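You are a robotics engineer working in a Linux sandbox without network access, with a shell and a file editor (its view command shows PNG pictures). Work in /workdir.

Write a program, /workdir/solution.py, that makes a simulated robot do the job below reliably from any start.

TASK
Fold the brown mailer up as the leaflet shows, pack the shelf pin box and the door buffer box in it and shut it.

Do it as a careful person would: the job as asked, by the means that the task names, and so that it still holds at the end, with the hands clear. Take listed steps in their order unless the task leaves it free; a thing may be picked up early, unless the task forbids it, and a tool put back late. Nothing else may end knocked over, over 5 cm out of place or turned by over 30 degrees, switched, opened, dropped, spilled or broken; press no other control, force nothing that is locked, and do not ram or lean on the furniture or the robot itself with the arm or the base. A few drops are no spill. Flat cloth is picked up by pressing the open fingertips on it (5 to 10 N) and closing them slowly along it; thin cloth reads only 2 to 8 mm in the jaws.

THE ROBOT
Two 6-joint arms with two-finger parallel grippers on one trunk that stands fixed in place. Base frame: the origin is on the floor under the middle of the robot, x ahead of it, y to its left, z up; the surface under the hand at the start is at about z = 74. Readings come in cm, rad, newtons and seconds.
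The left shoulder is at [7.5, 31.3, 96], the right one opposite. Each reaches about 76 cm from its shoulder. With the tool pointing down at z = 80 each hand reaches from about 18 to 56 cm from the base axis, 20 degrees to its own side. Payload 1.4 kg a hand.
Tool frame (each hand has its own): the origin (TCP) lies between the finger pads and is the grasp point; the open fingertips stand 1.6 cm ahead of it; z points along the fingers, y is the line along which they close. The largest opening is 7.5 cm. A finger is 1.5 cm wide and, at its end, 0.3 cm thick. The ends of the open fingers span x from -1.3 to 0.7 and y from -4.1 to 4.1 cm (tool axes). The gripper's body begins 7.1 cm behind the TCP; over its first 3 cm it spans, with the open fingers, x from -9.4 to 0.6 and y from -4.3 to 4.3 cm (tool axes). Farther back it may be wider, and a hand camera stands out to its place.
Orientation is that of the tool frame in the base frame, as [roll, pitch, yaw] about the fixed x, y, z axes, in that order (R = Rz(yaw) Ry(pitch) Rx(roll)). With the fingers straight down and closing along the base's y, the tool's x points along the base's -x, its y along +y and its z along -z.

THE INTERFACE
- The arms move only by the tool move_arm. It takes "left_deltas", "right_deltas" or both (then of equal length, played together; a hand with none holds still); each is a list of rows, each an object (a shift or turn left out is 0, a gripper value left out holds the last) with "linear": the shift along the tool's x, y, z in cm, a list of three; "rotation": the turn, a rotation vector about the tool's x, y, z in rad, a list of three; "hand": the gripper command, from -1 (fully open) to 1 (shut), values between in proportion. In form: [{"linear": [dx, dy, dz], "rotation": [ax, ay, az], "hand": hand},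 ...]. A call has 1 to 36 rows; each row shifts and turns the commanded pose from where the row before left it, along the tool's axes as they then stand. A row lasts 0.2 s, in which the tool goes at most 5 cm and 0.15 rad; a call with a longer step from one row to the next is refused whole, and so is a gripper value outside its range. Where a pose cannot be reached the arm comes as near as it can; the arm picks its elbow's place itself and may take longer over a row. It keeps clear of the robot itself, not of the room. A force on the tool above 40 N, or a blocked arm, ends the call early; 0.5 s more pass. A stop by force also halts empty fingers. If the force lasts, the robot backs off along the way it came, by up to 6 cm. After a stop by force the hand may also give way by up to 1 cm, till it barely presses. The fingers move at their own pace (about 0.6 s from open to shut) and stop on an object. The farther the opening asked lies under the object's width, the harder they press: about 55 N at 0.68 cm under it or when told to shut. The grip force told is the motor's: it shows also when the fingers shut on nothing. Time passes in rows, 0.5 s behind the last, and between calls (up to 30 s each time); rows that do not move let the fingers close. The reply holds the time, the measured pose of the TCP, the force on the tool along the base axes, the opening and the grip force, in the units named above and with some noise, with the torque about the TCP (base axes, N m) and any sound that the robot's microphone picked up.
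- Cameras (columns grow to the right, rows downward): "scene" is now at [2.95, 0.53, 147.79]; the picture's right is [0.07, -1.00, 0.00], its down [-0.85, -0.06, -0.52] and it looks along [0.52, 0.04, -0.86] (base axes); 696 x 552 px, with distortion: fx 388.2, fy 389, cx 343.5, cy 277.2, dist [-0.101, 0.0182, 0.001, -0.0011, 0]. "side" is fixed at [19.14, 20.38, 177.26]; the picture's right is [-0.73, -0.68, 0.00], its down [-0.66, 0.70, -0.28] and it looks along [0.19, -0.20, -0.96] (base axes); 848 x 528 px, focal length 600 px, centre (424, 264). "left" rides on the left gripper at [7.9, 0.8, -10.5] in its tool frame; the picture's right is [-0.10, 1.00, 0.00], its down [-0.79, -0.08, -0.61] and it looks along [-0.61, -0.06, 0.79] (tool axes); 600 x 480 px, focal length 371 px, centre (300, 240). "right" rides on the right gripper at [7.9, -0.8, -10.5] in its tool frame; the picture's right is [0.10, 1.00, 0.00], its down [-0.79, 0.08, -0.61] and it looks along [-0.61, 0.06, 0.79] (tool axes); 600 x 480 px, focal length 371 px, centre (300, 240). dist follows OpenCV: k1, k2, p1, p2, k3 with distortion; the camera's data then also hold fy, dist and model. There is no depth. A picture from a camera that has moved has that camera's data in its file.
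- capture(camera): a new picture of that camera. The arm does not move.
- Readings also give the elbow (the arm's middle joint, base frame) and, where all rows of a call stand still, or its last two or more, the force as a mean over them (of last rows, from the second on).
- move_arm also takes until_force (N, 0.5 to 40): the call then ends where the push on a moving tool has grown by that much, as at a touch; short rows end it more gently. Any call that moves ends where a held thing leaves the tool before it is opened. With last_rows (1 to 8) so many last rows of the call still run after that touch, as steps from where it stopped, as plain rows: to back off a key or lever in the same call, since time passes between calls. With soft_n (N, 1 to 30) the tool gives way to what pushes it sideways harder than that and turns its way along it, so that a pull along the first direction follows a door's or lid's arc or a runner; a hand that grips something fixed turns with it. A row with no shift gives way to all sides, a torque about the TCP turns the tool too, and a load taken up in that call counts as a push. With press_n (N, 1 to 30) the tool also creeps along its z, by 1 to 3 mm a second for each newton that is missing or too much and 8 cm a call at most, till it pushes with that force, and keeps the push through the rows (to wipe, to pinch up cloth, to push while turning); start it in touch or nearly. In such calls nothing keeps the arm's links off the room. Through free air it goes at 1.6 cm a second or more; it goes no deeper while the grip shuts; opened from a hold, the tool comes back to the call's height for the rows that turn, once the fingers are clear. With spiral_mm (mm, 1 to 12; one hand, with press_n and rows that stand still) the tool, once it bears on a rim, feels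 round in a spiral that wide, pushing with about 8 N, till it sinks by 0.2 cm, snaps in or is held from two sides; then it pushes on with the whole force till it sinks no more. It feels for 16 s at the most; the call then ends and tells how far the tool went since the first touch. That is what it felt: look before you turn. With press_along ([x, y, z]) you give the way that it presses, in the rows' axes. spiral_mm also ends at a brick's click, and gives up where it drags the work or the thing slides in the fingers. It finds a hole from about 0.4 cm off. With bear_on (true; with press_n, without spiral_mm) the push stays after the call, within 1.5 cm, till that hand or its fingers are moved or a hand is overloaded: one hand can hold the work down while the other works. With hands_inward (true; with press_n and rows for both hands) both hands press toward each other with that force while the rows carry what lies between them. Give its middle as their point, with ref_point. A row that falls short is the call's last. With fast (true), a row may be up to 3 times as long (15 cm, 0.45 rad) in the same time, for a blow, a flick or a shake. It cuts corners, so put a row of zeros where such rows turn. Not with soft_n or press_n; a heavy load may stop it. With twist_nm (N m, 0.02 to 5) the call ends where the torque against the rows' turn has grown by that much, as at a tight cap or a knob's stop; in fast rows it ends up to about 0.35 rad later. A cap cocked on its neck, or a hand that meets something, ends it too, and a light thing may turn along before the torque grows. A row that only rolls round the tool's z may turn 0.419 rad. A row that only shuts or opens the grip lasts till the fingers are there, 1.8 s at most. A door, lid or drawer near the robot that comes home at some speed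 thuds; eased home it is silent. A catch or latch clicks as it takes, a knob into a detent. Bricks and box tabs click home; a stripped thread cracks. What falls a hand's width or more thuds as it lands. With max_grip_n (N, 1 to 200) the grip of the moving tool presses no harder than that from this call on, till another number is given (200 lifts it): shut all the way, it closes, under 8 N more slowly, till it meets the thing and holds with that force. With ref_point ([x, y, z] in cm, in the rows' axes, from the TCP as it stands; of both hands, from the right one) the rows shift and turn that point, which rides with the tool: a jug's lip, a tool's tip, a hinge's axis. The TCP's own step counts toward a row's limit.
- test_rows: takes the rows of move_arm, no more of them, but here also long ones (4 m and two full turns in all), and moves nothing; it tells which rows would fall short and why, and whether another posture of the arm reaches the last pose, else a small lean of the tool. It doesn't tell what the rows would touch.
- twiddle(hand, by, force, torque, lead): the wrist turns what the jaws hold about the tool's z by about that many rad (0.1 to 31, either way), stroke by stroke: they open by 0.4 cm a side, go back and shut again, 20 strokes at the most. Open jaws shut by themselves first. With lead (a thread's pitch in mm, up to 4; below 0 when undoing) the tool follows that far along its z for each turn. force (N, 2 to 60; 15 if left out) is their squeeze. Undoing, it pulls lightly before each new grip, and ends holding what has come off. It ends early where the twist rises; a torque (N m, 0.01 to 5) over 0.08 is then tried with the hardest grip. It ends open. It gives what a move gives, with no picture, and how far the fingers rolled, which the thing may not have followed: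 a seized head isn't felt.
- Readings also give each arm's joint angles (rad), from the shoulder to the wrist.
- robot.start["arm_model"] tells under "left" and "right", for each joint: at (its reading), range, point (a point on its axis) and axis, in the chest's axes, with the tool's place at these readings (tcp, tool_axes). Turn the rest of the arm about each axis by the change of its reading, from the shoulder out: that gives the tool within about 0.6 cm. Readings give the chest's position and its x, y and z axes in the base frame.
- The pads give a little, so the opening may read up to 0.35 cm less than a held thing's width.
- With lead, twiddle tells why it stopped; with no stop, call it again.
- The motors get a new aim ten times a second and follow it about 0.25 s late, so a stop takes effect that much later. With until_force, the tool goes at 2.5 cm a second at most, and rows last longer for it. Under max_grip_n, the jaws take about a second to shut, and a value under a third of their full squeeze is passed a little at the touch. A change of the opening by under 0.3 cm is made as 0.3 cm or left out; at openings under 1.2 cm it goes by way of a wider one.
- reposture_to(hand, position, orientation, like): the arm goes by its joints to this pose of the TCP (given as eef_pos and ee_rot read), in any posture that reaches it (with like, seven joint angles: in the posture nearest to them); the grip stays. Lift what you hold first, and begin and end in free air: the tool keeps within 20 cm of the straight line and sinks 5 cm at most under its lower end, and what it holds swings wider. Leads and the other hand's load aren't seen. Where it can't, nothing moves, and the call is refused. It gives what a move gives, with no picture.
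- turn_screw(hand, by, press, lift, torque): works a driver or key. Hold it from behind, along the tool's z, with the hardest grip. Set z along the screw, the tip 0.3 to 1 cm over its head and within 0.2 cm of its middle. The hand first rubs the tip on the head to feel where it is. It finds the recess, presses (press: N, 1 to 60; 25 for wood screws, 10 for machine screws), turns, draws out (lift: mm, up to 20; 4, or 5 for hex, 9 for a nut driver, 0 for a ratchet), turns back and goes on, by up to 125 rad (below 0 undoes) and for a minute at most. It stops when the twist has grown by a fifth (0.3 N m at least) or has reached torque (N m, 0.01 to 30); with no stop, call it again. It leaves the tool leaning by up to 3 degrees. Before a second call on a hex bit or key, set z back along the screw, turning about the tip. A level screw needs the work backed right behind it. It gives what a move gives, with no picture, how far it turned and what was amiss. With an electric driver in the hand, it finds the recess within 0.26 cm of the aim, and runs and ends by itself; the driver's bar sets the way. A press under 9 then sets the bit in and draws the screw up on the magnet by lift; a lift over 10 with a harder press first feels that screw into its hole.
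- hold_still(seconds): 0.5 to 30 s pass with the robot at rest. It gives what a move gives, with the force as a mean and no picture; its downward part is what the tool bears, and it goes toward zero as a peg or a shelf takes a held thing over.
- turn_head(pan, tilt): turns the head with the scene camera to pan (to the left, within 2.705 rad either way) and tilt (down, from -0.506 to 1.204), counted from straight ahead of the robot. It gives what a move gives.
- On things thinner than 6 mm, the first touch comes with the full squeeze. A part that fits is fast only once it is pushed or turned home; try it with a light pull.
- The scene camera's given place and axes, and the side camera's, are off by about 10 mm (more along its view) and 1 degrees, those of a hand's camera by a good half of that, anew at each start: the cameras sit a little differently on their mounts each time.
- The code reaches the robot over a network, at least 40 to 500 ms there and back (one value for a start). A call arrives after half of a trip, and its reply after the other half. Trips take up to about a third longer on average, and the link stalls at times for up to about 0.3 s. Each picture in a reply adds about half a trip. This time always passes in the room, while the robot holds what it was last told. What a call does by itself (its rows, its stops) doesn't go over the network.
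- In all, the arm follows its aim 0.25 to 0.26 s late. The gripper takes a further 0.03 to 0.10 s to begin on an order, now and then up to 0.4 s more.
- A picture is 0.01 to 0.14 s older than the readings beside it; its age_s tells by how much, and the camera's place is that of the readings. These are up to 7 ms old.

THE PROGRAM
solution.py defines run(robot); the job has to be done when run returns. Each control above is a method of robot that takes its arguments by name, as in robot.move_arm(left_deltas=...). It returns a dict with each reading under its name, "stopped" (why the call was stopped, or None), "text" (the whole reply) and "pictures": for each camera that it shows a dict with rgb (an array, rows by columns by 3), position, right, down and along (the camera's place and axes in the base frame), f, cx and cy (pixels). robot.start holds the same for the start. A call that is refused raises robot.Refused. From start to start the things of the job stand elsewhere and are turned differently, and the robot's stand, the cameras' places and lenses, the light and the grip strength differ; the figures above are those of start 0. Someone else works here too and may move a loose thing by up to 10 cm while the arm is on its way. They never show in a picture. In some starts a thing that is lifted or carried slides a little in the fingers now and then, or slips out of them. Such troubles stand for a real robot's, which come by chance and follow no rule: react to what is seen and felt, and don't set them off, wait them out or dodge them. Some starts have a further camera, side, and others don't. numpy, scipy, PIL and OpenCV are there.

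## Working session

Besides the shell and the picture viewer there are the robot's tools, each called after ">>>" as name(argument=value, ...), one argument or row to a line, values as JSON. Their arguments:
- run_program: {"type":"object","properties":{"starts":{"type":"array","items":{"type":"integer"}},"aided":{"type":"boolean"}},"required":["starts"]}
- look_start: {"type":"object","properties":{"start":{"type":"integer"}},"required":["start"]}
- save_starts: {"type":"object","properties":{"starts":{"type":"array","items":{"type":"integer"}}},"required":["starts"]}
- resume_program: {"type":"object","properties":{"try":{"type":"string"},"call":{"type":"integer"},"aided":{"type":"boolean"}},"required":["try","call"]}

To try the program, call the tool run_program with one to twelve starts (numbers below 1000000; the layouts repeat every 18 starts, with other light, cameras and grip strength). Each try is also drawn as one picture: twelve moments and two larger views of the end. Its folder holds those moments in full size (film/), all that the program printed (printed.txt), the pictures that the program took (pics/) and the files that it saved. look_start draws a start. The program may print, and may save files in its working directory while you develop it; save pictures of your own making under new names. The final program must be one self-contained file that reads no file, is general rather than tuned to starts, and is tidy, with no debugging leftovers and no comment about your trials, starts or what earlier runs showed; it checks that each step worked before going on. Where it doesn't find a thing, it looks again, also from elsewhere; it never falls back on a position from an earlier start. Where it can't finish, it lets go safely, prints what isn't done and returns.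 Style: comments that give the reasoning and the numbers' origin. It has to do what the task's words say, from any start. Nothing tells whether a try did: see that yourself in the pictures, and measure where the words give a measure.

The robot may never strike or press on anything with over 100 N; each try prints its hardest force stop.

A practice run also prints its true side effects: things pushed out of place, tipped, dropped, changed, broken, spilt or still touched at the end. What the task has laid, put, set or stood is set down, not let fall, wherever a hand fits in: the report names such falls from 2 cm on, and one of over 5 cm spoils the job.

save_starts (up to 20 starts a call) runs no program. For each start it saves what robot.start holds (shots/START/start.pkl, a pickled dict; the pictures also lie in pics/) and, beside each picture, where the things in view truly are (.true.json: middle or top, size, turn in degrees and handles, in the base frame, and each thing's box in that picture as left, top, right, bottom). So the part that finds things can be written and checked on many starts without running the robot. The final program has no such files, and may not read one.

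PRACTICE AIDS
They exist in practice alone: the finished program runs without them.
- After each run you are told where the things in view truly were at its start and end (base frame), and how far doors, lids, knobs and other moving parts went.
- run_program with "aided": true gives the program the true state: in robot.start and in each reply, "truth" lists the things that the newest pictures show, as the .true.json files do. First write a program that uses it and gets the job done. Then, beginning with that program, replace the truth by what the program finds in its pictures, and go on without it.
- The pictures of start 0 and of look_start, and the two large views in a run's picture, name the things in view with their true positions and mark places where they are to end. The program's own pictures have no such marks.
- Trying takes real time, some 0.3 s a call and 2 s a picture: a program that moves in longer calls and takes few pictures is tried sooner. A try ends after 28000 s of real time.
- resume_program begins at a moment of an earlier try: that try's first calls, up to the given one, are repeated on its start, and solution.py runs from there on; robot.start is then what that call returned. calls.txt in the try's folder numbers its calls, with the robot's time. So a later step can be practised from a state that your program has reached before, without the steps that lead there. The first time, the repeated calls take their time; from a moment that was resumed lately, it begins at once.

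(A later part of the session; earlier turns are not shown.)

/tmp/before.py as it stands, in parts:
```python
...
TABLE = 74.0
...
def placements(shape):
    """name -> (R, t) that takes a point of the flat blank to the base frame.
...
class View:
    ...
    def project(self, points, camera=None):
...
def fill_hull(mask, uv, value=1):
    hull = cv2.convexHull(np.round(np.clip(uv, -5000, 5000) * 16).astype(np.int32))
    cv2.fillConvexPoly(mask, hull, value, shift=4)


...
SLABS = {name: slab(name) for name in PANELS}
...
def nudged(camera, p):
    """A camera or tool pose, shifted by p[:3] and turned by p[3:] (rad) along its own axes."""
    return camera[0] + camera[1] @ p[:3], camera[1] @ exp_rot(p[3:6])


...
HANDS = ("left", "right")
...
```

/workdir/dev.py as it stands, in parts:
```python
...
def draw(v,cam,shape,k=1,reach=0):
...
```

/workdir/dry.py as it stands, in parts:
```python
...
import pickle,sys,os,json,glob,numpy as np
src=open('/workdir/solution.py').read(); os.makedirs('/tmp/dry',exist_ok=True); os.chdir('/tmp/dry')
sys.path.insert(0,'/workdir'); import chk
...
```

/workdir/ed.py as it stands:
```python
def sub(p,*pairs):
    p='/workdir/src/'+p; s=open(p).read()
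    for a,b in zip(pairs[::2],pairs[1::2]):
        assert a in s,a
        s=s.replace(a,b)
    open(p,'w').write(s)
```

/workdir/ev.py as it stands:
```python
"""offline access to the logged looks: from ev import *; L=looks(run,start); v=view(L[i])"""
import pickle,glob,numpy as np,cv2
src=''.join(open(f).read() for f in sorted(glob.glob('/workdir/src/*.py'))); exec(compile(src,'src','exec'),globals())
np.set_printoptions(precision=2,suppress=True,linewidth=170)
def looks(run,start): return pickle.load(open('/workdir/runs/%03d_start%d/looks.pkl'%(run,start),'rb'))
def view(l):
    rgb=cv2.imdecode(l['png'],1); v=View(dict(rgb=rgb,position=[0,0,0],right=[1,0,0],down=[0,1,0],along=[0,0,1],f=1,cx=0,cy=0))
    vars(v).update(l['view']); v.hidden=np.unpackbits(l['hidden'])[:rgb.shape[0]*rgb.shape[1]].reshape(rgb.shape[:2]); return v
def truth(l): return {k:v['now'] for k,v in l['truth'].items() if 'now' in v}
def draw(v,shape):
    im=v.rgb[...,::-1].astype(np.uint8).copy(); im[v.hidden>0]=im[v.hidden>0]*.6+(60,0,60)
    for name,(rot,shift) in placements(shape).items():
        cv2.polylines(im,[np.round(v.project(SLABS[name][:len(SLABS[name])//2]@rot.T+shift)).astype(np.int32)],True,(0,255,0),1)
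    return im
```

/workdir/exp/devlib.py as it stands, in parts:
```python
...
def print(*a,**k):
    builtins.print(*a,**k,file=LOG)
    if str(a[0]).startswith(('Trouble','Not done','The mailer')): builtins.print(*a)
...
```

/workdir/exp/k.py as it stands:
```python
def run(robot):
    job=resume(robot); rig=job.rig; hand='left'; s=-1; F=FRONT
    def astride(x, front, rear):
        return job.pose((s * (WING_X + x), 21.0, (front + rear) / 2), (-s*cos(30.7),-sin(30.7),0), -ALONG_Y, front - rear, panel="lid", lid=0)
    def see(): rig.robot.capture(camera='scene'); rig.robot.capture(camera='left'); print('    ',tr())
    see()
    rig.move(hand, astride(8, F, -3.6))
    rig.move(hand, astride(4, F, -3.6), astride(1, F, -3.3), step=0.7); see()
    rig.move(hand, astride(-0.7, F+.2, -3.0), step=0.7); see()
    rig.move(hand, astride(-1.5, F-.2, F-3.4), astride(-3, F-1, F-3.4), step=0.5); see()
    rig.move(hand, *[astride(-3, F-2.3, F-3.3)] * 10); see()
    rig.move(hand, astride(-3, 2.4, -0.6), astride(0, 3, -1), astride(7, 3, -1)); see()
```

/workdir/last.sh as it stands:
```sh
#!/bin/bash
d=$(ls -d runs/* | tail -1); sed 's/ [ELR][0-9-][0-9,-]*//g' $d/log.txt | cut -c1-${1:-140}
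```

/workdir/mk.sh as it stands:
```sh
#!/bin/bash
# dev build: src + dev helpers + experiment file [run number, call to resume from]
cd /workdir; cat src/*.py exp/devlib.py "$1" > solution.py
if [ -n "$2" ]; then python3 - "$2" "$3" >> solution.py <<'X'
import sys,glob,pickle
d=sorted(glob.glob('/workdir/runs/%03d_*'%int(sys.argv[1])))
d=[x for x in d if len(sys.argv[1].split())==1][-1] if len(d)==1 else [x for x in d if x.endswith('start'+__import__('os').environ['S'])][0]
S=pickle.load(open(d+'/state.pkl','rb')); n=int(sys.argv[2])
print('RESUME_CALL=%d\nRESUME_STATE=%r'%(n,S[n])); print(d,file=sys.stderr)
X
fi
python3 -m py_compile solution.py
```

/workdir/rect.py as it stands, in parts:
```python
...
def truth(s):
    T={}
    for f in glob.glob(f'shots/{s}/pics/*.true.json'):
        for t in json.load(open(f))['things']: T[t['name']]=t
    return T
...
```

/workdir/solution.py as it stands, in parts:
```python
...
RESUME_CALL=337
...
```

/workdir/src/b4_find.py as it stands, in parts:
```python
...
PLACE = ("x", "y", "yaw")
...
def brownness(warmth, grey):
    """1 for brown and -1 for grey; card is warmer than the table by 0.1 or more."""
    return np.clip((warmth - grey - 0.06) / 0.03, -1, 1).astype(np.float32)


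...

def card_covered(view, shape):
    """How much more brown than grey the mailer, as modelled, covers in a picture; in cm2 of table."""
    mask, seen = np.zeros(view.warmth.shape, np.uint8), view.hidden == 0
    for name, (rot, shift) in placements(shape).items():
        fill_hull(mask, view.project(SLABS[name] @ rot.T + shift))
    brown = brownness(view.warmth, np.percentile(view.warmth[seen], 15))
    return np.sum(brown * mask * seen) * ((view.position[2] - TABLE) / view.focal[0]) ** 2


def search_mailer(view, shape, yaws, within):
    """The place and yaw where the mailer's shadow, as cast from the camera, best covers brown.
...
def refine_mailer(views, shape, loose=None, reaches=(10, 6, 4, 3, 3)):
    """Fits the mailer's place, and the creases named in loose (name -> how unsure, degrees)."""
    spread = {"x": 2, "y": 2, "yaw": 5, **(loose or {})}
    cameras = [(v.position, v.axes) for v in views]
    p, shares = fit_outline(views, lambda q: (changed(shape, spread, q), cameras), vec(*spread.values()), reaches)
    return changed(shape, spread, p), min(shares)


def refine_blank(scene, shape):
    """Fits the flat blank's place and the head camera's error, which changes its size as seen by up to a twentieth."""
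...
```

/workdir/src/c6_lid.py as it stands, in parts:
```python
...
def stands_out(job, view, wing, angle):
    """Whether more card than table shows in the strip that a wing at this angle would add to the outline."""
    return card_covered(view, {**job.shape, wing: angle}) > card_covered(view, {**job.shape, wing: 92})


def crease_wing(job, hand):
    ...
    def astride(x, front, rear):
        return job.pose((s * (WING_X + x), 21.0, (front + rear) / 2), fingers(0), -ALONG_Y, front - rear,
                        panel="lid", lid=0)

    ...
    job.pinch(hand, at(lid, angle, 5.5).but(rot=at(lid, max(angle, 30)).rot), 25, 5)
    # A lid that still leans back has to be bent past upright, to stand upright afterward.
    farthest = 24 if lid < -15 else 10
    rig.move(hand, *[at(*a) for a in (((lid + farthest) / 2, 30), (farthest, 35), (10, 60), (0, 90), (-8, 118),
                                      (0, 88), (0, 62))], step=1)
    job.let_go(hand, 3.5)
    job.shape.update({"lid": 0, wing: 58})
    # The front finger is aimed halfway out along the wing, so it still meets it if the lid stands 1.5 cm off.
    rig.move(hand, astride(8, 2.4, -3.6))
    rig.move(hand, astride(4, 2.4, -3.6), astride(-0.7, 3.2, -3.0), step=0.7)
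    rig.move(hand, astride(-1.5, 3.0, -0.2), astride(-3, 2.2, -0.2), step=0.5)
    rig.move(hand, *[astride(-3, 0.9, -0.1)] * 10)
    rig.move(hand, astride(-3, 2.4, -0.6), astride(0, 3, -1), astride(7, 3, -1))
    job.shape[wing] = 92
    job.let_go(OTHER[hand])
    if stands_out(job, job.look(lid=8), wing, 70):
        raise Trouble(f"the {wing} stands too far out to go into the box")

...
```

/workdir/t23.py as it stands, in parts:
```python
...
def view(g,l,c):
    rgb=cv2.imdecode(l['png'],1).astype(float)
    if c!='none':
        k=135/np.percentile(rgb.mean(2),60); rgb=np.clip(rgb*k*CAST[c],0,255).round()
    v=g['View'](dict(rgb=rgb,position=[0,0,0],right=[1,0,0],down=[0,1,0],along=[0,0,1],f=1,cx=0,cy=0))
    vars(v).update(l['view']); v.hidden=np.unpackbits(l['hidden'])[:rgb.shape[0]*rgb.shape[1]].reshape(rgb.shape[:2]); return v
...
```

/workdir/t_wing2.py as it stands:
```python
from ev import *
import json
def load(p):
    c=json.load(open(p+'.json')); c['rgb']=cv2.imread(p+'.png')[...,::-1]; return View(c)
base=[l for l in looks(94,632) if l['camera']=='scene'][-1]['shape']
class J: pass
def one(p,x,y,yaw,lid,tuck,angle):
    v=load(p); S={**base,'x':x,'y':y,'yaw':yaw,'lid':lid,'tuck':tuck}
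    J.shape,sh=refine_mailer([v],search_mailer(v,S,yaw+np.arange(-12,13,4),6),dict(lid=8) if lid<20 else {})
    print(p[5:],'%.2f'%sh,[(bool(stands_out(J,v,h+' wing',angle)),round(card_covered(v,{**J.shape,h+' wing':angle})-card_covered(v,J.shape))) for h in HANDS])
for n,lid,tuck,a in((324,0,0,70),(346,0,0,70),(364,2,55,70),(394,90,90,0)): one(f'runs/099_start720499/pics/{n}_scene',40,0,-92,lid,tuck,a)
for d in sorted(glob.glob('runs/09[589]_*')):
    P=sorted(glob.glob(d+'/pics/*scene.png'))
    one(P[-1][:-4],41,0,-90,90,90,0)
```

```bash
cd /workdir && cat > t_wing3.py <<'X'
exec(open('t_wing2.py').read().split('for n,lid')[0])
ims=[]
for p in('runs/095_start414139/pics/393_scene','runs/098_start467667/pics/402_scene','runs/095_start624385/pics/413_scene'):
    one(p,41,0,-90,90,90,0); v=load(p); print({k:round(J.shape[k],1) for k in PLACE}, np.percentile(v.warmth,15))
    a=draw(v,{**J.shape,'right wing':0})[200:400,240:470]
    b=(brownness(v.warmth,np.percentile(v.warmth,15))*127+128).astype(np.uint8)[200:400,240:470]
    ims.append(cv2.resize(np.vstack([a,np.dstack([b]*3)]),None,fx=2,fy=2))
cv2.imwrite('v/wing3.png',np.hstack(ims))
X
python3 t_wing3.py
```

```text
095_start414139/pics/393_scene 0.94 [(False, -29), (False, -3)]
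{'x': np.float64(39.5), 'y': np.float64(2.0), 'yaw': np.float64(-86.9)} -0.012400384
098_start467667/pics/402_scene 0.94 [(False, -26), (False, -3)]
{'x': np.float64(44.6), 'y': np.float64(1.4), 'yaw': np.float64(-85.3)} -0.011961327
095_start624385/pics/413_scene 0.51 [(False, -9), (False, -5)]
{'x': np.float64(39.9), 'y': np.float64(-0.6), 'yaw': np.float64(-85.6)} -0.011096928
```

View /workdir/v/wing3.png

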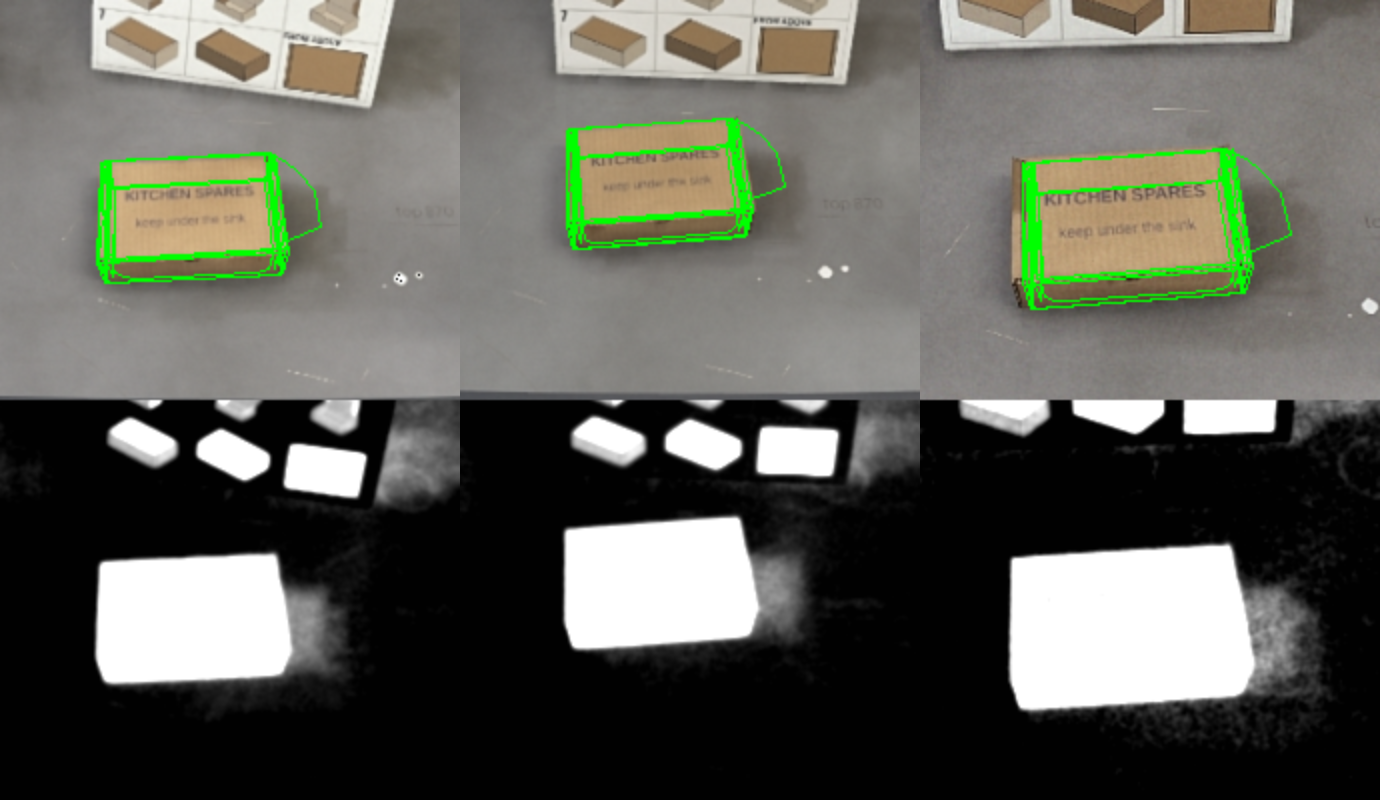

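```bash
cd /workdir && python3 - <<'X'
from ed import sub
sub('b4_find.py',
'''def card_covered(view, shape):
    """How much more brown than grey the mailer, as modelled, covers in a picture; in cm2 of table."""
    mask, seen = np.zeros(view.warmth.shape, np.uint8), view.hidden == 0
    for name, (rot, shift) in placements(shape).items():
        fill_hull(mask, view.project(SLABS[name] @ rot.T + shift))
    brown = brownness(view.warmth, np.percentile(view.warmth[seen], 15))
    return np.sum(brown * mask * seen) * ((view.position[2] - TABLE) / view.focal[0]) ** 2
''','''def silhouette(view, shape):
    """The pixels in which the mailer, as modelled, shows."""
    mask = np.zeros(view.warmth.shape, np.uint8)
    for name, (rot, shift) in placements(shape).items():
        fill_hull(mask, view.project(SLABS[name] @ rot.T + shift))
    return (mask > 0) & (view.hidden == 0)


def card_covered(view, shape):
    """How much more brown than grey the mailer, as modelled, covers in a picture; in cm2 of table."""
    brown = brownness(view.warmth, np.percentile(view.warmth[view.hidden == 0], 15))
    return np.sum(brown[silhouette(view, shape)]) * ((view.position[2] - TABLE) / view.focal[0]) ** 2
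''')
sub('c6_lid.py',
'''    """Whether more card than table shows in the strip that a wing at this angle would add to the outline."""
    return card_covered(view, {**job.shape, wing: angle}) > card_covered(view, {**job.shape, wing: 92})
''','''    """Whether card fills most of the strip that a wing at this angle would add to the outline.

    The grey table has no warmth, and in a shadow only a quarter of the card's."""
    folded, out = (silhouette(view, {**job.shape, wing: a}) for a in (92, angle))
    return np.mean(view.warmth[out & ~folded]) > 0.55 * np.median(view.warmth[folded])
''')
X
cat > t_wing4.py <<'X'
exec(open('t_wing2.py').read().split('def one')[0])
from multiprocessing import Pool
def ratio(v,S,w,a):
    f,o=(silhouette(v,{**S,w:x}) for x in(92,a)); return np.mean(v.warmth[o&~f])/np.median(v.warmth[f])
def fit(v,S,r=6):
    return refine_mailer([v],search_mailer(v,S,S['yaw']+np.arange(-12,13,4),r),dict(lid=8) if S['lid']<20 else {})
def unaided(d):
    P=[p[:-4] for p in sorted(glob.glob(d+'/pics/*scene.png'))]; out=[]
    v=load(P[1]); s=search_mailer(v,{"x": 42, "y": 0, "yaw": 0}, np.arange(-180, 180, 5), 45)
    deck = np.array([(x, y, 89.3) for x in (0, 16.8) for y in (-42, 42)]); fill_hull(v.hidden, v.project(deck))
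    _,err,_=refine_blank(v,s)
    for p,lid,tuck,a,rw in((P[-6],0,0,70,18),(P[-5],0,0,70,92),(P[-1],90,90,0,92)):
        v=load(p); v.position,v.axes=nudged((v.position,v.axes),err)
        S,sh=fit(v,{**base,'x':41,'y':0,'yaw':-91,'lid':lid,'tuck':tuck,'right wing':rw})
        out+=[(p,h,lid,(38 if '720499' in d else 92) if h=='left' else rw,sh,ratio(v,S,h+' wing',a)) for h in HANDS]
    return out
def aided(d):
    out=[]
    try: L=pickle.load(open(d+'/looks.pkl','rb'))
    except Exception: return out
    for l in L:
        S=l['shape']
        if l['camera']!='scene' or 'look' not in l['who'] or S.get('left wing',0)<80 or 20<S['lid']<80: continue
        v=view(l); F,sh=fit(v,S,4)
        out+=[(d,h,0 if S['lid']<20 else 90,truth(l).get(h+' wing',0),sh,ratio(v,F,h+' wing',70 if S['lid']<20 else 0)) for h in HANDS]
    return out
with Pool(2) as p: R=sum(p.map(unaided,sorted(glob.glob('runs/09[589]_*'))),[])+sum(p.map(aided,sorted(glob.glob('runs/08[4-9]_*')+glob.glob('runs/09[0-4]_*'))),[])
for lid in(0,90):
    for nm,t in(('in',lambda a:a>80),('out',lambda a:a<=80)):
        X=sorted([r for r in R if r[2]==lid and t(r[3])],key=lambda r:r[5])
        print(lid,nm,len(X),np.percentile([r[5] for r in X],(0,5,50,95,100)),X[-1 if nm=='in' else 0][:2])
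X
time python3 t_wing4.py
```

```text
multiprocessing.pool.RemoteTraceback: 
"""
Traceback (most recent call last):
  File "/workdir/t_wing4.py", line 11, in unaided
    _,err,_=refine_blank(v,s)
            ~~~~~~~~~~~~^^^^^
  File "src", line 660, in refine_blank
  File "src", line 258, in fit_outline
  File "src", line 658, in model
AttributeError: 'View' object has no attribute 'given'
"""

The above exception was the direct cause of the following exception:

Traceback (most recent call last):
  File "/workdir/t_wing4.py", line 27, in <module>
    with Pool(2) as p: R=sum(p.map(unaided,sorted(glob.glob('runs/09[589]_*'))),[])+sum(p.map(aided,sorted(glob.glob('runs/08[4-9]_*')+glob.glob('runs/09[0-4]_*'))),[])
                             ~~~~~^^^^^^^^^^^^^^^^^^^^^^^^^^^^^^^^^^^^^^^^^^^^^
AttributeError: 'View' object has no attribute 'given'

real	0m1.648s
user	0m2.629s
sys	0m0.162s
```

```bash
cd /workdir && sed -i 's/    _,err,_=refine_blank(v,s)/    v.given=v.position,v.axes; _,err,_=refine_blank(v,s)/' t_wing4.py && time python3 t_wing4.py
```

```text
0 in 273 [0.   0.06 0.12 0.19 0.24] ('runs/094_start717', 'right')
0 out 69 [0.78 0.79 0.83 0.91 0.94] ('runs/095_start116319/pics/349_scene', 'right')
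90 in 133 [-0.05  0.    0.12  0.32  0.35] ('runs/095_start768876/pics/565_scene', 'right')
90 out 1 [0.9 0.9 0.9 0.9 0.9] ('runs/099_start720499/pics/394_scene', 'left')
real	0m24.455s
user	0m44.096s
sys	0m0.869s
```

```bash
cd /workdir && python3 - <<'X'
from ed import sub
sub('c6_lid.py',"and in a shadow only a quarter of the card's.","and in a shadow at most a third of the card's.")
X
echo 'def run(robot): steps(resume(robot),12,99)' > exp/k.py; S=632 ./mk.sh exp/k.py 94 322
python3 - <<'X'
s=open('/workdir/solution.py').read()
s=s.replace("astride(8, 2.4, -3.6)","astride(8, 2.4 if job.retrying else 5, -2.4)").replace("astride(4, 2.4, -3.6), astride(-0.7, 3.2, -3.0)","astride(4, 2.4 if job.retrying else 5, -2.4), astride(-0.7, 3.2 if job.retrying else 5, -2.4)")
open('/workdir/solution.py','w').write(s)
X
grep -c "job.retrying else 5" solution.py
```

```text
2Traceback (most recent call last):
  File "<stdin>", line 5, in <module>
KeyError: 322
```

>>> resume_program(
  try="094_start632",
  call=322,
  aided=true,
)

```text
start 632: the program crashed; ended at 890 s after 1 calls; force stops 1, the hardest at 40 N; side effects: none; picture: runs/104_start632/film.png
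truly, at the start (base frame, cm): brown mailer middle [31.2, -2.2, 74.1], turned -110.0 degrees; shelf pin box middle [52.4, 49.0, 74.9], turned -168.0 degrees; brown mailer inside top [31.6, -2.3, 74.3], turned -110.0 degrees; door buffer box middle [55.1, -27.5, 74.9], turned -85.0 degrees; brown mailer back wall middle [40.5, -5.5, 74.1], turned to -0.0 degrees (shut 90.0, open 0.0); brown mailer right outer wall middle [26.5, -15.4, 74.1], turned to 0.0 degrees (shut 90.0, open 0.0); brown mailer right back ear middle [35.8, -18.2, 74.1], turned to 0.0 degrees (shut 90.0, open 0.0); brown mailer right wall top middle [25.3, -18.7, 74.1], turned to 0.0 degrees (shut 90.0, open 0.0); brown mailer front wall middle [22.0, 1.1, 74.1], turned to 0.0 degrees (shut 90.0, open 0.0); brown mailer right front ear middle [17.6, -11.7, 74.1], turned to -0.0 degrees (shut 90.0, open 0.0); brown mailer right inner wall middle [24.2, -21.9, 74.1], turned to 0.0 degrees (shut 90.0, open 0.0); brown mailer lid middle [49.5, -8.7, 74.1], turned to -0.0 degrees (shut 90.0, open 0.0); brown mailer right lid wing middle [45.6, -20.2, 74.1], turned to 0.0 degrees (shut 90.0, open 0.0); brown mailer left outer wall middle [35.9, 11.0, 74.1], turned to 0.0 degrees (shut 90.0, open 0.0); brown mailer left back ear middle [44.9, 7.2, 74.1], turned to 0.0 degrees (shut 90.0, open 0.0); brown mailer left front ear middle [26.6, 13.7, 74.1], turned to -0.0 degrees (shut 90.0, open 0.0)
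truly, at the end (base frame, cm): brown mailer middle [42.4, -0.6, 74.1], turned -96.0 degrees; shelf pin box middle [43.1, 3.4, 75.2], turned 174.0 degrees; brown mailer inside top [42.8, -0.7, 74.3], turned -96.0 degrees; door buffer box middle [42.3, -4.8, 75.2], turned -6.0 degrees; brown mailer right wall top middle [41.3, -11.1, 80.5], turned to 88.8 degrees (shut 90.0, open 0.0)
truly, parts that move: brown mailer back wall turns from 90 (shut) to 0 (open) degrees: -0 at the start, -0 to 140.5 on the way, 89.1 at the end; brown mailer right outer wall turns from 90 (shut) to 0 (open) degrees: 0 at the start, 0 to 90.4 on the way, 89.6 at the end; brown mailer right back ear turns from 90 (shut) to 0 (open) degrees: 0 at the start, -11.7 to 150.7 on the way, 89.6 at the end; brown mailer right wall top turns from 90 (shut) to 0 (open) degrees: 0 at the start, -0.1 to 99.4 on the way, 88.8 at the end; brown mailer front wall turns from 90 (shut) to 0 (open) degrees: 0 at the start, 0 to 145.4 on the way, 89.3 at the end; brown mailer right front ear turns from 90 (shut) to 0 (open) degrees: -0 at the start, -25.1 to 151.5 on the way, 89.6 at the end; brown mailer right inner wall turns from 90 (shut) to 0 (open) degrees: 0 at the start, 0 to 111.4 on the way, 90.6 at the end; brown mailer lid turns from 90 (shut) to 0 (open) degrees: -0 at the start, -75.4 to 2.2 on the way, -39.9 at the end
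Traceback (most recent call last):
  File "solution.py", line 1972, in run
    def run(robot): steps(resume(robot),12,99)
                    ~~~~~^^^^^^^^^^^^^^^^^^^^^
  File "solution.py", line 1970, in steps
    left=work(job,[marked(*s) for s in STEPS[a:b]],tries)
  File "solution.py", line 1860, in work
    step(job)
    ~~~~^^^^^
  File "solution.py", line 1955, in f
    try: step(job)
         ~~~~^^^^^
  File "solution.py", line 1699, in crease_wing
    put_mailer(job, box_x(job), 1.8, half_done if job.retrying else [{}], lid=8)
                    ~~~~~^^^^^
  File "solution.py", line 1158, in box_x
    return np.clip(job.far_limit - 20, 40.2, 40.7)
                   ~~~~~~~~~~~~~~^~~~
TypeError: unsupported operand type(s) for -: 'NoneType' and 'int'
```

```bash
cd /workdir && ./last.sh 130 | grep -E "STEP|LOOK|Trouble|crease_wing<f|TEXT|END|INSPECT"
```

```text
STEP fold in the lid's left wing #1 t890 T 42.4 -0.6 -96 s[43.1, 3.4, 75.2]174 d[42.3, -4.8, 75.2]-6
```

```bash
cd /workdir && echo 'def run(robot): steps(resume(robot),12,99)' > exp/k.py && S=632 ./mk.sh exp/k.py 94 323 && python3 - <<'X'
s=open('/workdir/solution.py').read()
s=s.replace("astride(8, 2.4, -3.6)","astride(8, 2.4 if job.retrying else 5, -2.4)").replace("astride(4, 2.4, -3.6), astride(-0.7, 3.2, -3.0)","astride(4, 2.4 if job.retrying else 5, -2.4), astride(-0.7, 3.2 if job.retrying else 5, -2.4)")
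open('/workdir/solution.py','w').write(s)
X
grep -c "job.retrying else 5" solution.py; grep -c "^RESUME_CALL=323" solution.py; sed -n 1,55p src/c6_lid.py
```

```text
2
1


# ---------------------------------------------------------------- the lid

def stands_out(job, view, wing, angle):
    """Whether card fills most of the strip that a wing at this angle would add to the outline.

    The grey table has no warmth, and in a shadow at most a third of the card's."""
    folded, out = (silhouette(view, {**job.shape, wing: a}) for a in (92, angle))
    return np.mean(view.warmth[out & ~folded]) > 0.55 * np.median(view.warmth[folded])


def crease_wing(job, hand):
    """Twists a wing up, then squeezes it nearly flat on the lid, from where it springs back to a right angle."""
    rig, s, wing = job.rig, SIGN[hand], f"{hand} wing"

    def fingers(lid):
        slant = np.interp(lid, [-45, -10, 20], [12, 27, 38])
        return -s * cos(slant), -sin(slant), 0

    def at(lid, angle, gap=0):
        return job.pose((s * 13.3, 21.3, CARD / 2), fingers(lid), -ALONG_Y, gap, panel=wing, lid=lid, **{wing: angle})

    def astride(x, front, rear):
        return job.pose((s * (WING_X + x), 21.0, (front + rear) / 2), fingers(0), -ALONG_Y, front - rear,
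                        panel="lid", lid=0)

    half_done = [{wing: 12}] + [{"lid": 0, wing: angle} for angle in (12, 35, 58, 75, 92)]
    put_mailer(job, box_x(job), 1.8, half_done if job.retrying else [{}], lid=8)
    lid, angle = job.shape["lid"], job.shape.get(wing, 0)
    if angle > 85:
        return
    hold_by_front(job, OTHER[hand])
    job.pinch(hand, at(lid, angle, 5.5).but(rot=at(lid, max(angle, 30)).rot), 25, 5)
    # A lid that still leans back has to be bent past upright, to stand upright afterward.
    farthest = 24 if lid < -15 else 10
    rig.move(hand, *[at(*a) for a in (((lid + farthest) / 2, 30), (farthest, 35), (10, 60), (0, 90), (-8, 118),
                                      (0, 88), (0, 62))], step=1)
    job.let_go(hand, 3.5)
    job.shape.update({"lid": 0, wing: 58})
    # The front finger is aimed halfway out along the wing, so it still meets it if the lid stands 1.5 cm off.
    rig.move(hand, astride(8, 2.4, -3.6))
    rig.move(hand, astride(4, 2.4, -3.6), astride(-0.7, 3.2, -3.0), step=0.7)
    rig.move(hand, astride(-1.5, 3.0, -0.2), astride(-3, 2.2, -0.2), step=0.5)
    rig.move(hand, *[astride(-3, 0.9, -0.1)] * 10)
    rig.move(hand, astride(-3, 2.4, -0.6), astride(0, 3, -1), astride(7, 3, -1))
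    job.shape[wing] = 92
    job.let_go(OTHER[hand])
    if stands_out(job, job.look(lid=8), wing, 70):
        raise Trouble(f"the {wing} stands too far out to go into the box")


def crease_tuck(job):
    """Bends the tuck only as far as it must go to get in, as its spring is what keeps the lid shut."""
    rig = job.rig
/workdir/runs/094_start632
```

>>> resume_program(
  try="094_start632",
  call=323,
  aided=true,
)

```text
start 632: the program ran to its end; ended at 1341 s after 159 calls; force stops 0; side effects: none; picture: runs/105_start632/film.png
truly, at the start (base frame, cm): brown mailer middle [31.2, -2.2, 74.1], turned -110.0 degrees; shelf pin box middle [52.4, 49.0, 74.9], turned -168.0 degrees; brown mailer inside top [31.6, -2.3, 74.3], turned -110.0 degrees; door buffer box middle [55.1, -27.5, 74.9], turned -85.0 degrees; brown mailer back wall middle [40.5, -5.5, 74.1], turned to -0.0 degrees (shut 90.0, open 0.0); brown mailer right outer wall middle [26.5, -15.4, 74.1], turned to 0.0 degrees (shut 90.0, open 0.0); brown mailer right back ear middle [35.8, -18.2, 74.1], turned to 0.0 degrees (shut 90.0, open 0.0); brown mailer right wall top middle [25.3, -18.7, 74.1], turned to 0.0 degrees (shut 90.0, open 0.0); brown mailer front wall middle [22.0, 1.1, 74.1], turned to 0.0 degrees (shut 90.0, open 0.0); brown mailer right front ear middle [17.6, -11.7, 74.1], turned to -0.0 degrees (shut 90.0, open 0.0); brown mailer right inner wall middle [24.2, -21.9, 74.1], turned to 0.0 degrees (shut 90.0, open 0.0); brown mailer lid middle [49.5, -8.7, 74.1], turned to -0.0 degrees (shut 90.0, open 0.0); brown mailer right lid wing middle [45.6, -20.2, 74.1], turned to 0.0 degrees (shut 90.0, open 0.0); brown mailer left outer wall middle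 [35.9, 11.0, 74.1], turned to 0.0 degrees (shut 90.0, open 0.0); brown mailer left back ear middle [44.9, 7.2, 74.1], turned to 0.0 degrees (shut 90.0, open 0.0); brown mailer left front ear middle [26.6, 13.7, 74.1], turned to -0.0 degrees (shut 90.0, open 0.0)
truly, at the end (base frame, cm): brown mailer middle [43.0, -0.3, 74.1], turned -82.0 degrees; shelf pin box middle [42.8, 3.6, 75.2], turned -173.0 degrees; brown mailer inside top [43.4, -0.2, 74.3], turned -82.0 degrees; door buffer box middle [43.8, -4.6, 75.2], turned 8.0 degrees
truly, parts that move: brown mailer back wall turns from 90 (shut) to 0 (open) degrees: -0 at the start, -0 to 91.2 on the way, 91 at the end; brown mailer right outer wall turns from 90 (shut) to 0 (open) degrees: 0 at the start, 0 to 89.6 on the way, 89.6 at the end; brown mailer right back ear turns from 90 (shut) to 0 (open) degrees: 0 at the start, 0 to 0 on the way, 0 at the end; brown mailer right wall top turns from 90 (shut) to 0 (open) degrees: 0 at the start, 0 to 88.8 on the way, 88.6 at the end; brown mailer front wall turns from 90 (shut) to 0 (open) degrees: 0 at the start, 0 to 90.6 on the way, 89.3 at the end; brown mailer right front ear turns from 90 (shut) to 0 (open) degrees: -0 at the start, -0 to -0 on the way, -0 at the end; brown mailer right inner wall turns from 90 (shut) to 0 (open) degrees: 0 at the start, 0 to 90.8 on the way, 90.8 at the end; brown mailer lid turns from 90 (shut) to 0 (open) degrees: -0 at the start, -47.3 to 91 on the way, 91 at the end
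Trouble while trying to fold in the lid's left wing: the left wing stands too far out to go into the box
Trouble while trying to fold in the lid's right wing: the right wing stands too far out to go into the box
```

```bash
cd /workdir && ./last.sh 130 | grep -E "STEP|LOOK|Trouble|crease_wing<f|TEXT|END|INSPECT"
```

```text
STEP fold in the lid's left wing #324 t891 T 42.4 -0.6 -96 f89 b89 l-40 W0,19 s[43.1, 3.4, 75.2]174 d[42.3, -4.8, 75.2]-6
  LOOK 41.1 -0.1 -95 f90 b90 l-45 W0,18 | T 42.4 -0.6 -96 f89 b89 l-40 W0,19
#336 crease_wing<f l -11.6,3.1,14.3 e-0.2,-0.4,-0.5 F0,-3,-1 g0.24/24.7 | T 42.8 -0.8 -97 f91 b90 W63,19
#339 crease_wing<f l -17.6,5.6,14.7 e0.0,0.1,0.2 F3,-7,0 g7.44/0.1 | T 42.8 -0.8 -97 f90 b90 W60,19
#340 crease_wing<f l -9.0,5.6,14.6 e-0.1,0.1,0.1 F-0,4,0 g7.44/0.0 | T 42.8 -0.8 -97 f90 b90 W60,19
#341 crease_wing<f l -6.8,5.9,14.7 e-0.1,0.1,0.2 F-1,-5,0 g2.32/0.9 | T 42.8 -0.8 -97 f90 b90 l3 W36,19
#342 crease_wing<f l -6.8,6.7,14.7 e-0.1,0.3,0.2 F-2,-5,1 g0.86/0.7 | T 42.8 -0.8 -97 f90 b90 l2 W16,19
#343 crease_wing<f l -16.7,5.9,14.7 e-0.0,0.1,0.2 F1,-5,-0 g3.97/0.1 | T 42.8 -0.8 -97 f90 b90 W36,19
  LOOK 41.5 -0.1 -96 f90 b90 l2 W92,18 | T 42.8 -0.8 -97 f90 b90 W36,19
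Trouble while trying to fold in the lid's left wing: the left wing stands too far out to go into the box
STEP fold in the lid's left wing #348 t961 T 42.8 -0.8 -97 f90 b90 W36,19 s[43.5, 3.2, 75.2]173 d[42.5, -4.9, 75.2]-7
  LOOK 41.5 -0.1 -96 f90 b90 l2 W35,18 | T 42.8 -0.8 -97 f90 b90 W36,19
#359 crease_wing<f l -11.2,3.5,15.0 e0.1,0.1,0.2 F2,-1,-1 g0.24/24.5 | T 43.1 -0.9 -98 f90 b90 W63,19
#362 crease_wing<f l -17.6,6.8,14.7 e0.1,0.0,0.2 F3,-6,0 g4.84/0.0 | T 43.1 -0.9 -98 f90 b90 W59,19
#363 crease_wing<f l -9.2,6.5,14.3 e-0.3,0.1,-0.2 F-3,5,0 g5.44/0.1 | T 43.1 -0.9 -98 f90 b90 W97,19
#364 crease_wing<f l -7.4,6.1,14.3 e-0.8,0.3,-0.2 F-4,-4,0 g2.41/1.0 | T 43.1 -0.9 -99 f90 b90 l2 W136,19
#365 crease_wing<f l -7.3,6.7,14.3 e-0.7,0.3,-0.2 F-2,-6,1 g0.86/2.2 | T 43.1 -0.9 -99 f90 b90 l3 W166,19
#366 crease_wing<f l -16.7,5.8,14.8 e-0.1,0.0,0.3 F3,-6,-0 g4.03/0.1 | T 43.1 -1.0 -99 f90 b90 W92,19
  LOOK 41.9 -0.3 -98 f90 b90 W92,18 | T 43.1 -0.9 -98 f90 b90 W92,19
STEP fold in the lid's right wing #371 t1025 T 43.1 -0.9 -98 f90 b90 W92,19 s[44.0, 3.1, 75.2]172 d[42.8, -5.1, 75.2]-8
  LOOK 41.8 -0.3 -98 f90 b90 W92,18 | T 43.1 -0.9 -98 f90 b90 W92,19
  LOOK 41.1 0.1 -91 f90 b90 W92,18 | T 42.4 -0.5 -92 f90 b90 l-2 W92,19
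#392 crease_wing<f r 11.1,3.4,14.7 e-0.2,-0.0,-0.1 F-2,2,-2 g0.25/21.3 | T 42.7 -0.5 -91 f90 b90 l2 W92,63
#395 crease_wing<f r 17.5,5.4,14.5 e-0.1,-0.1,-0.0 F-2,-4,-0 g7.45/0.1 | T 42.7 -0.5 -91 f90 b90 l2 W92,60
#396 crease_wing<f r 8.7,5.4,14.5 e-0.2,-0.1,0.0 F2,3,-1 g7.45/0.0 | T 42.7 -0.5 -91 f90 b90 l2 W92,60
#397 crease_wing<f r 6.7,5.8,14.6 e0.0,-0.0,0.1 F2,-4,0 g2.28/0.6 | T 42.7 -0.5 -91 f90 b90 l2 W92,36
#398 crease_wing<f r 6.6,6.6,14.7 e-0.0,0.2,0.2 F0,-2,0 g1.00/1.2 | T 42.7 -0.5 -91 f90 b90 W92,19
#399 crease_wing<f r 16.4,5.7,14.4 e-0.2,-0.1,-0.1 F-2,-4,0 g3.98/0.0 | T 42.7 -0.5 -91 f90 b90 W92,37
  LOOK 41.4 0.1 -90 f90 b90 W92,92 | T 42.7 -0.5 -91 f90 b90 W92,37
Trouble while trying to fold in the lid's right wing: the right wing stands too far out to go into the box
STEP fold in the lid's right wing #404 t1111 T 42.7 -0.5 -91 f90 b90 W92,37 s[43.0, 3.6, 75.2]180 d[43.0, -4.7, 75.2]-1
  LOOK 41.4 0.1 -90 f90 b90 W92,35 | T 42.7 -0.5 -91 f90 b90 W92,37
#415 crease_wing<f r 11.1,3.4,14.8 e-0.3,0.0,-0.0 F-1,0,-1 g0.25/24.9 | T 43.0 -0.4 -90 f90 b90 l2 W92,63
#418 crease_wing<f r 17.6,6.7,14.6 e-0.1,-0.1,0.1 F-2,-5,0 g4.85/0.1 | T 43.0 -0.4 -90 f90 b90 l2 W92,59
#419 crease_wing<f r 8.9,6.2,14.3 e-0.1,-0.2,-0.2 F2,4,-0 g5.65/0.1 | T 43.0 -0.4 -90 f90 b90 l-3 W92,101
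#420 crease_wing<f r 7.2,6.0,14.2 e0.6,0.2,-0.3 F3,-5,1 g2.38/0.7 | T 43.2 -0.3 -89 f90 b90 l2 W92,139
#421 crease_wing<f r 7.0,6.7,14.3 e0.3,0.3,-0.2 F3,-1,1 g1.00/2.1 | T 43.2 -0.3 -89 f90 b90 W92,165
#422 crease_wing<f r 16.5,5.8,14.6 e-0.2,0.0,0.1 F-2,-5,-1 g3.98/0.0 | T 43.2 -0.3 -89 f90 b90 l-2 W92,92
  LOOK 41.8 0.2 -89 f90 b90 W92,92 | T 43.1 -0.4 -90 f90 b90 l-2 W92,92
STEP fold in the lid's tuck #427 t1177 T 43.1 -0.4 -90 f90 b90 l-2 W92,92 s[43.3, 3.7, 75.2]-179 d[43.4, -4.5, 75.2]1
  LOOK 41.8 0.2 -89 f90 b90 l-2 W92,92 | T 43.1 -0.4 -90 f90 b90 l-2 W92,92
STEP shut the lid #444 t1221 T 42.9 -0.1 -88 f90 b91 l3 t55 W92,92 s[43.0, 4.0, 75.2]-178 d[43.3, -4.3, 75.2]2
  LOOK 41.6 0.5 -87 f90 b90 l5 t55 W92,92 | T 42.9 -0.1 -88 f90 b91 l3 t55 W92,92
  LOOK 41.6 0.5 -87 f90 b90 l52 t55 W92,92 | T 43.0 -0.1 -88 f90 b91 l52 t55 W92,92
  INSPECT lid 54.1(52.5) tuck 55.5(54.9)
  LOOK 41.6 0.3 -81 f90 b90 l73 t102 W92,92 | T 43.0 -0.3 -82 f90 b91 l74 t101 W92,92
  INSPECT lid 75.7(74.3) tuck 100.6(101.1)
  LOOK 41.7 0.3 -81 f90 b90 l90 t90 W92,92 | T 43.0 -0.3 -82 f89 b91 l91 t89 W92,92
  INSPECT lid 89.0(91.0) tuck 90.0(88.6)
  LOOK 41.7 0.3 -81 f90 b90 l89 t90 W92,92 | T 43.0 -0.3 -82 f89 b91 l91 t89 W92,92
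END [] #482 t1341 T 43.0 -0.3 -82 f89 b91 l91 t89 W92,92 s[42.8, 3.6, 75.2]-173 d[43.8, -4.6, 75.2]8
```

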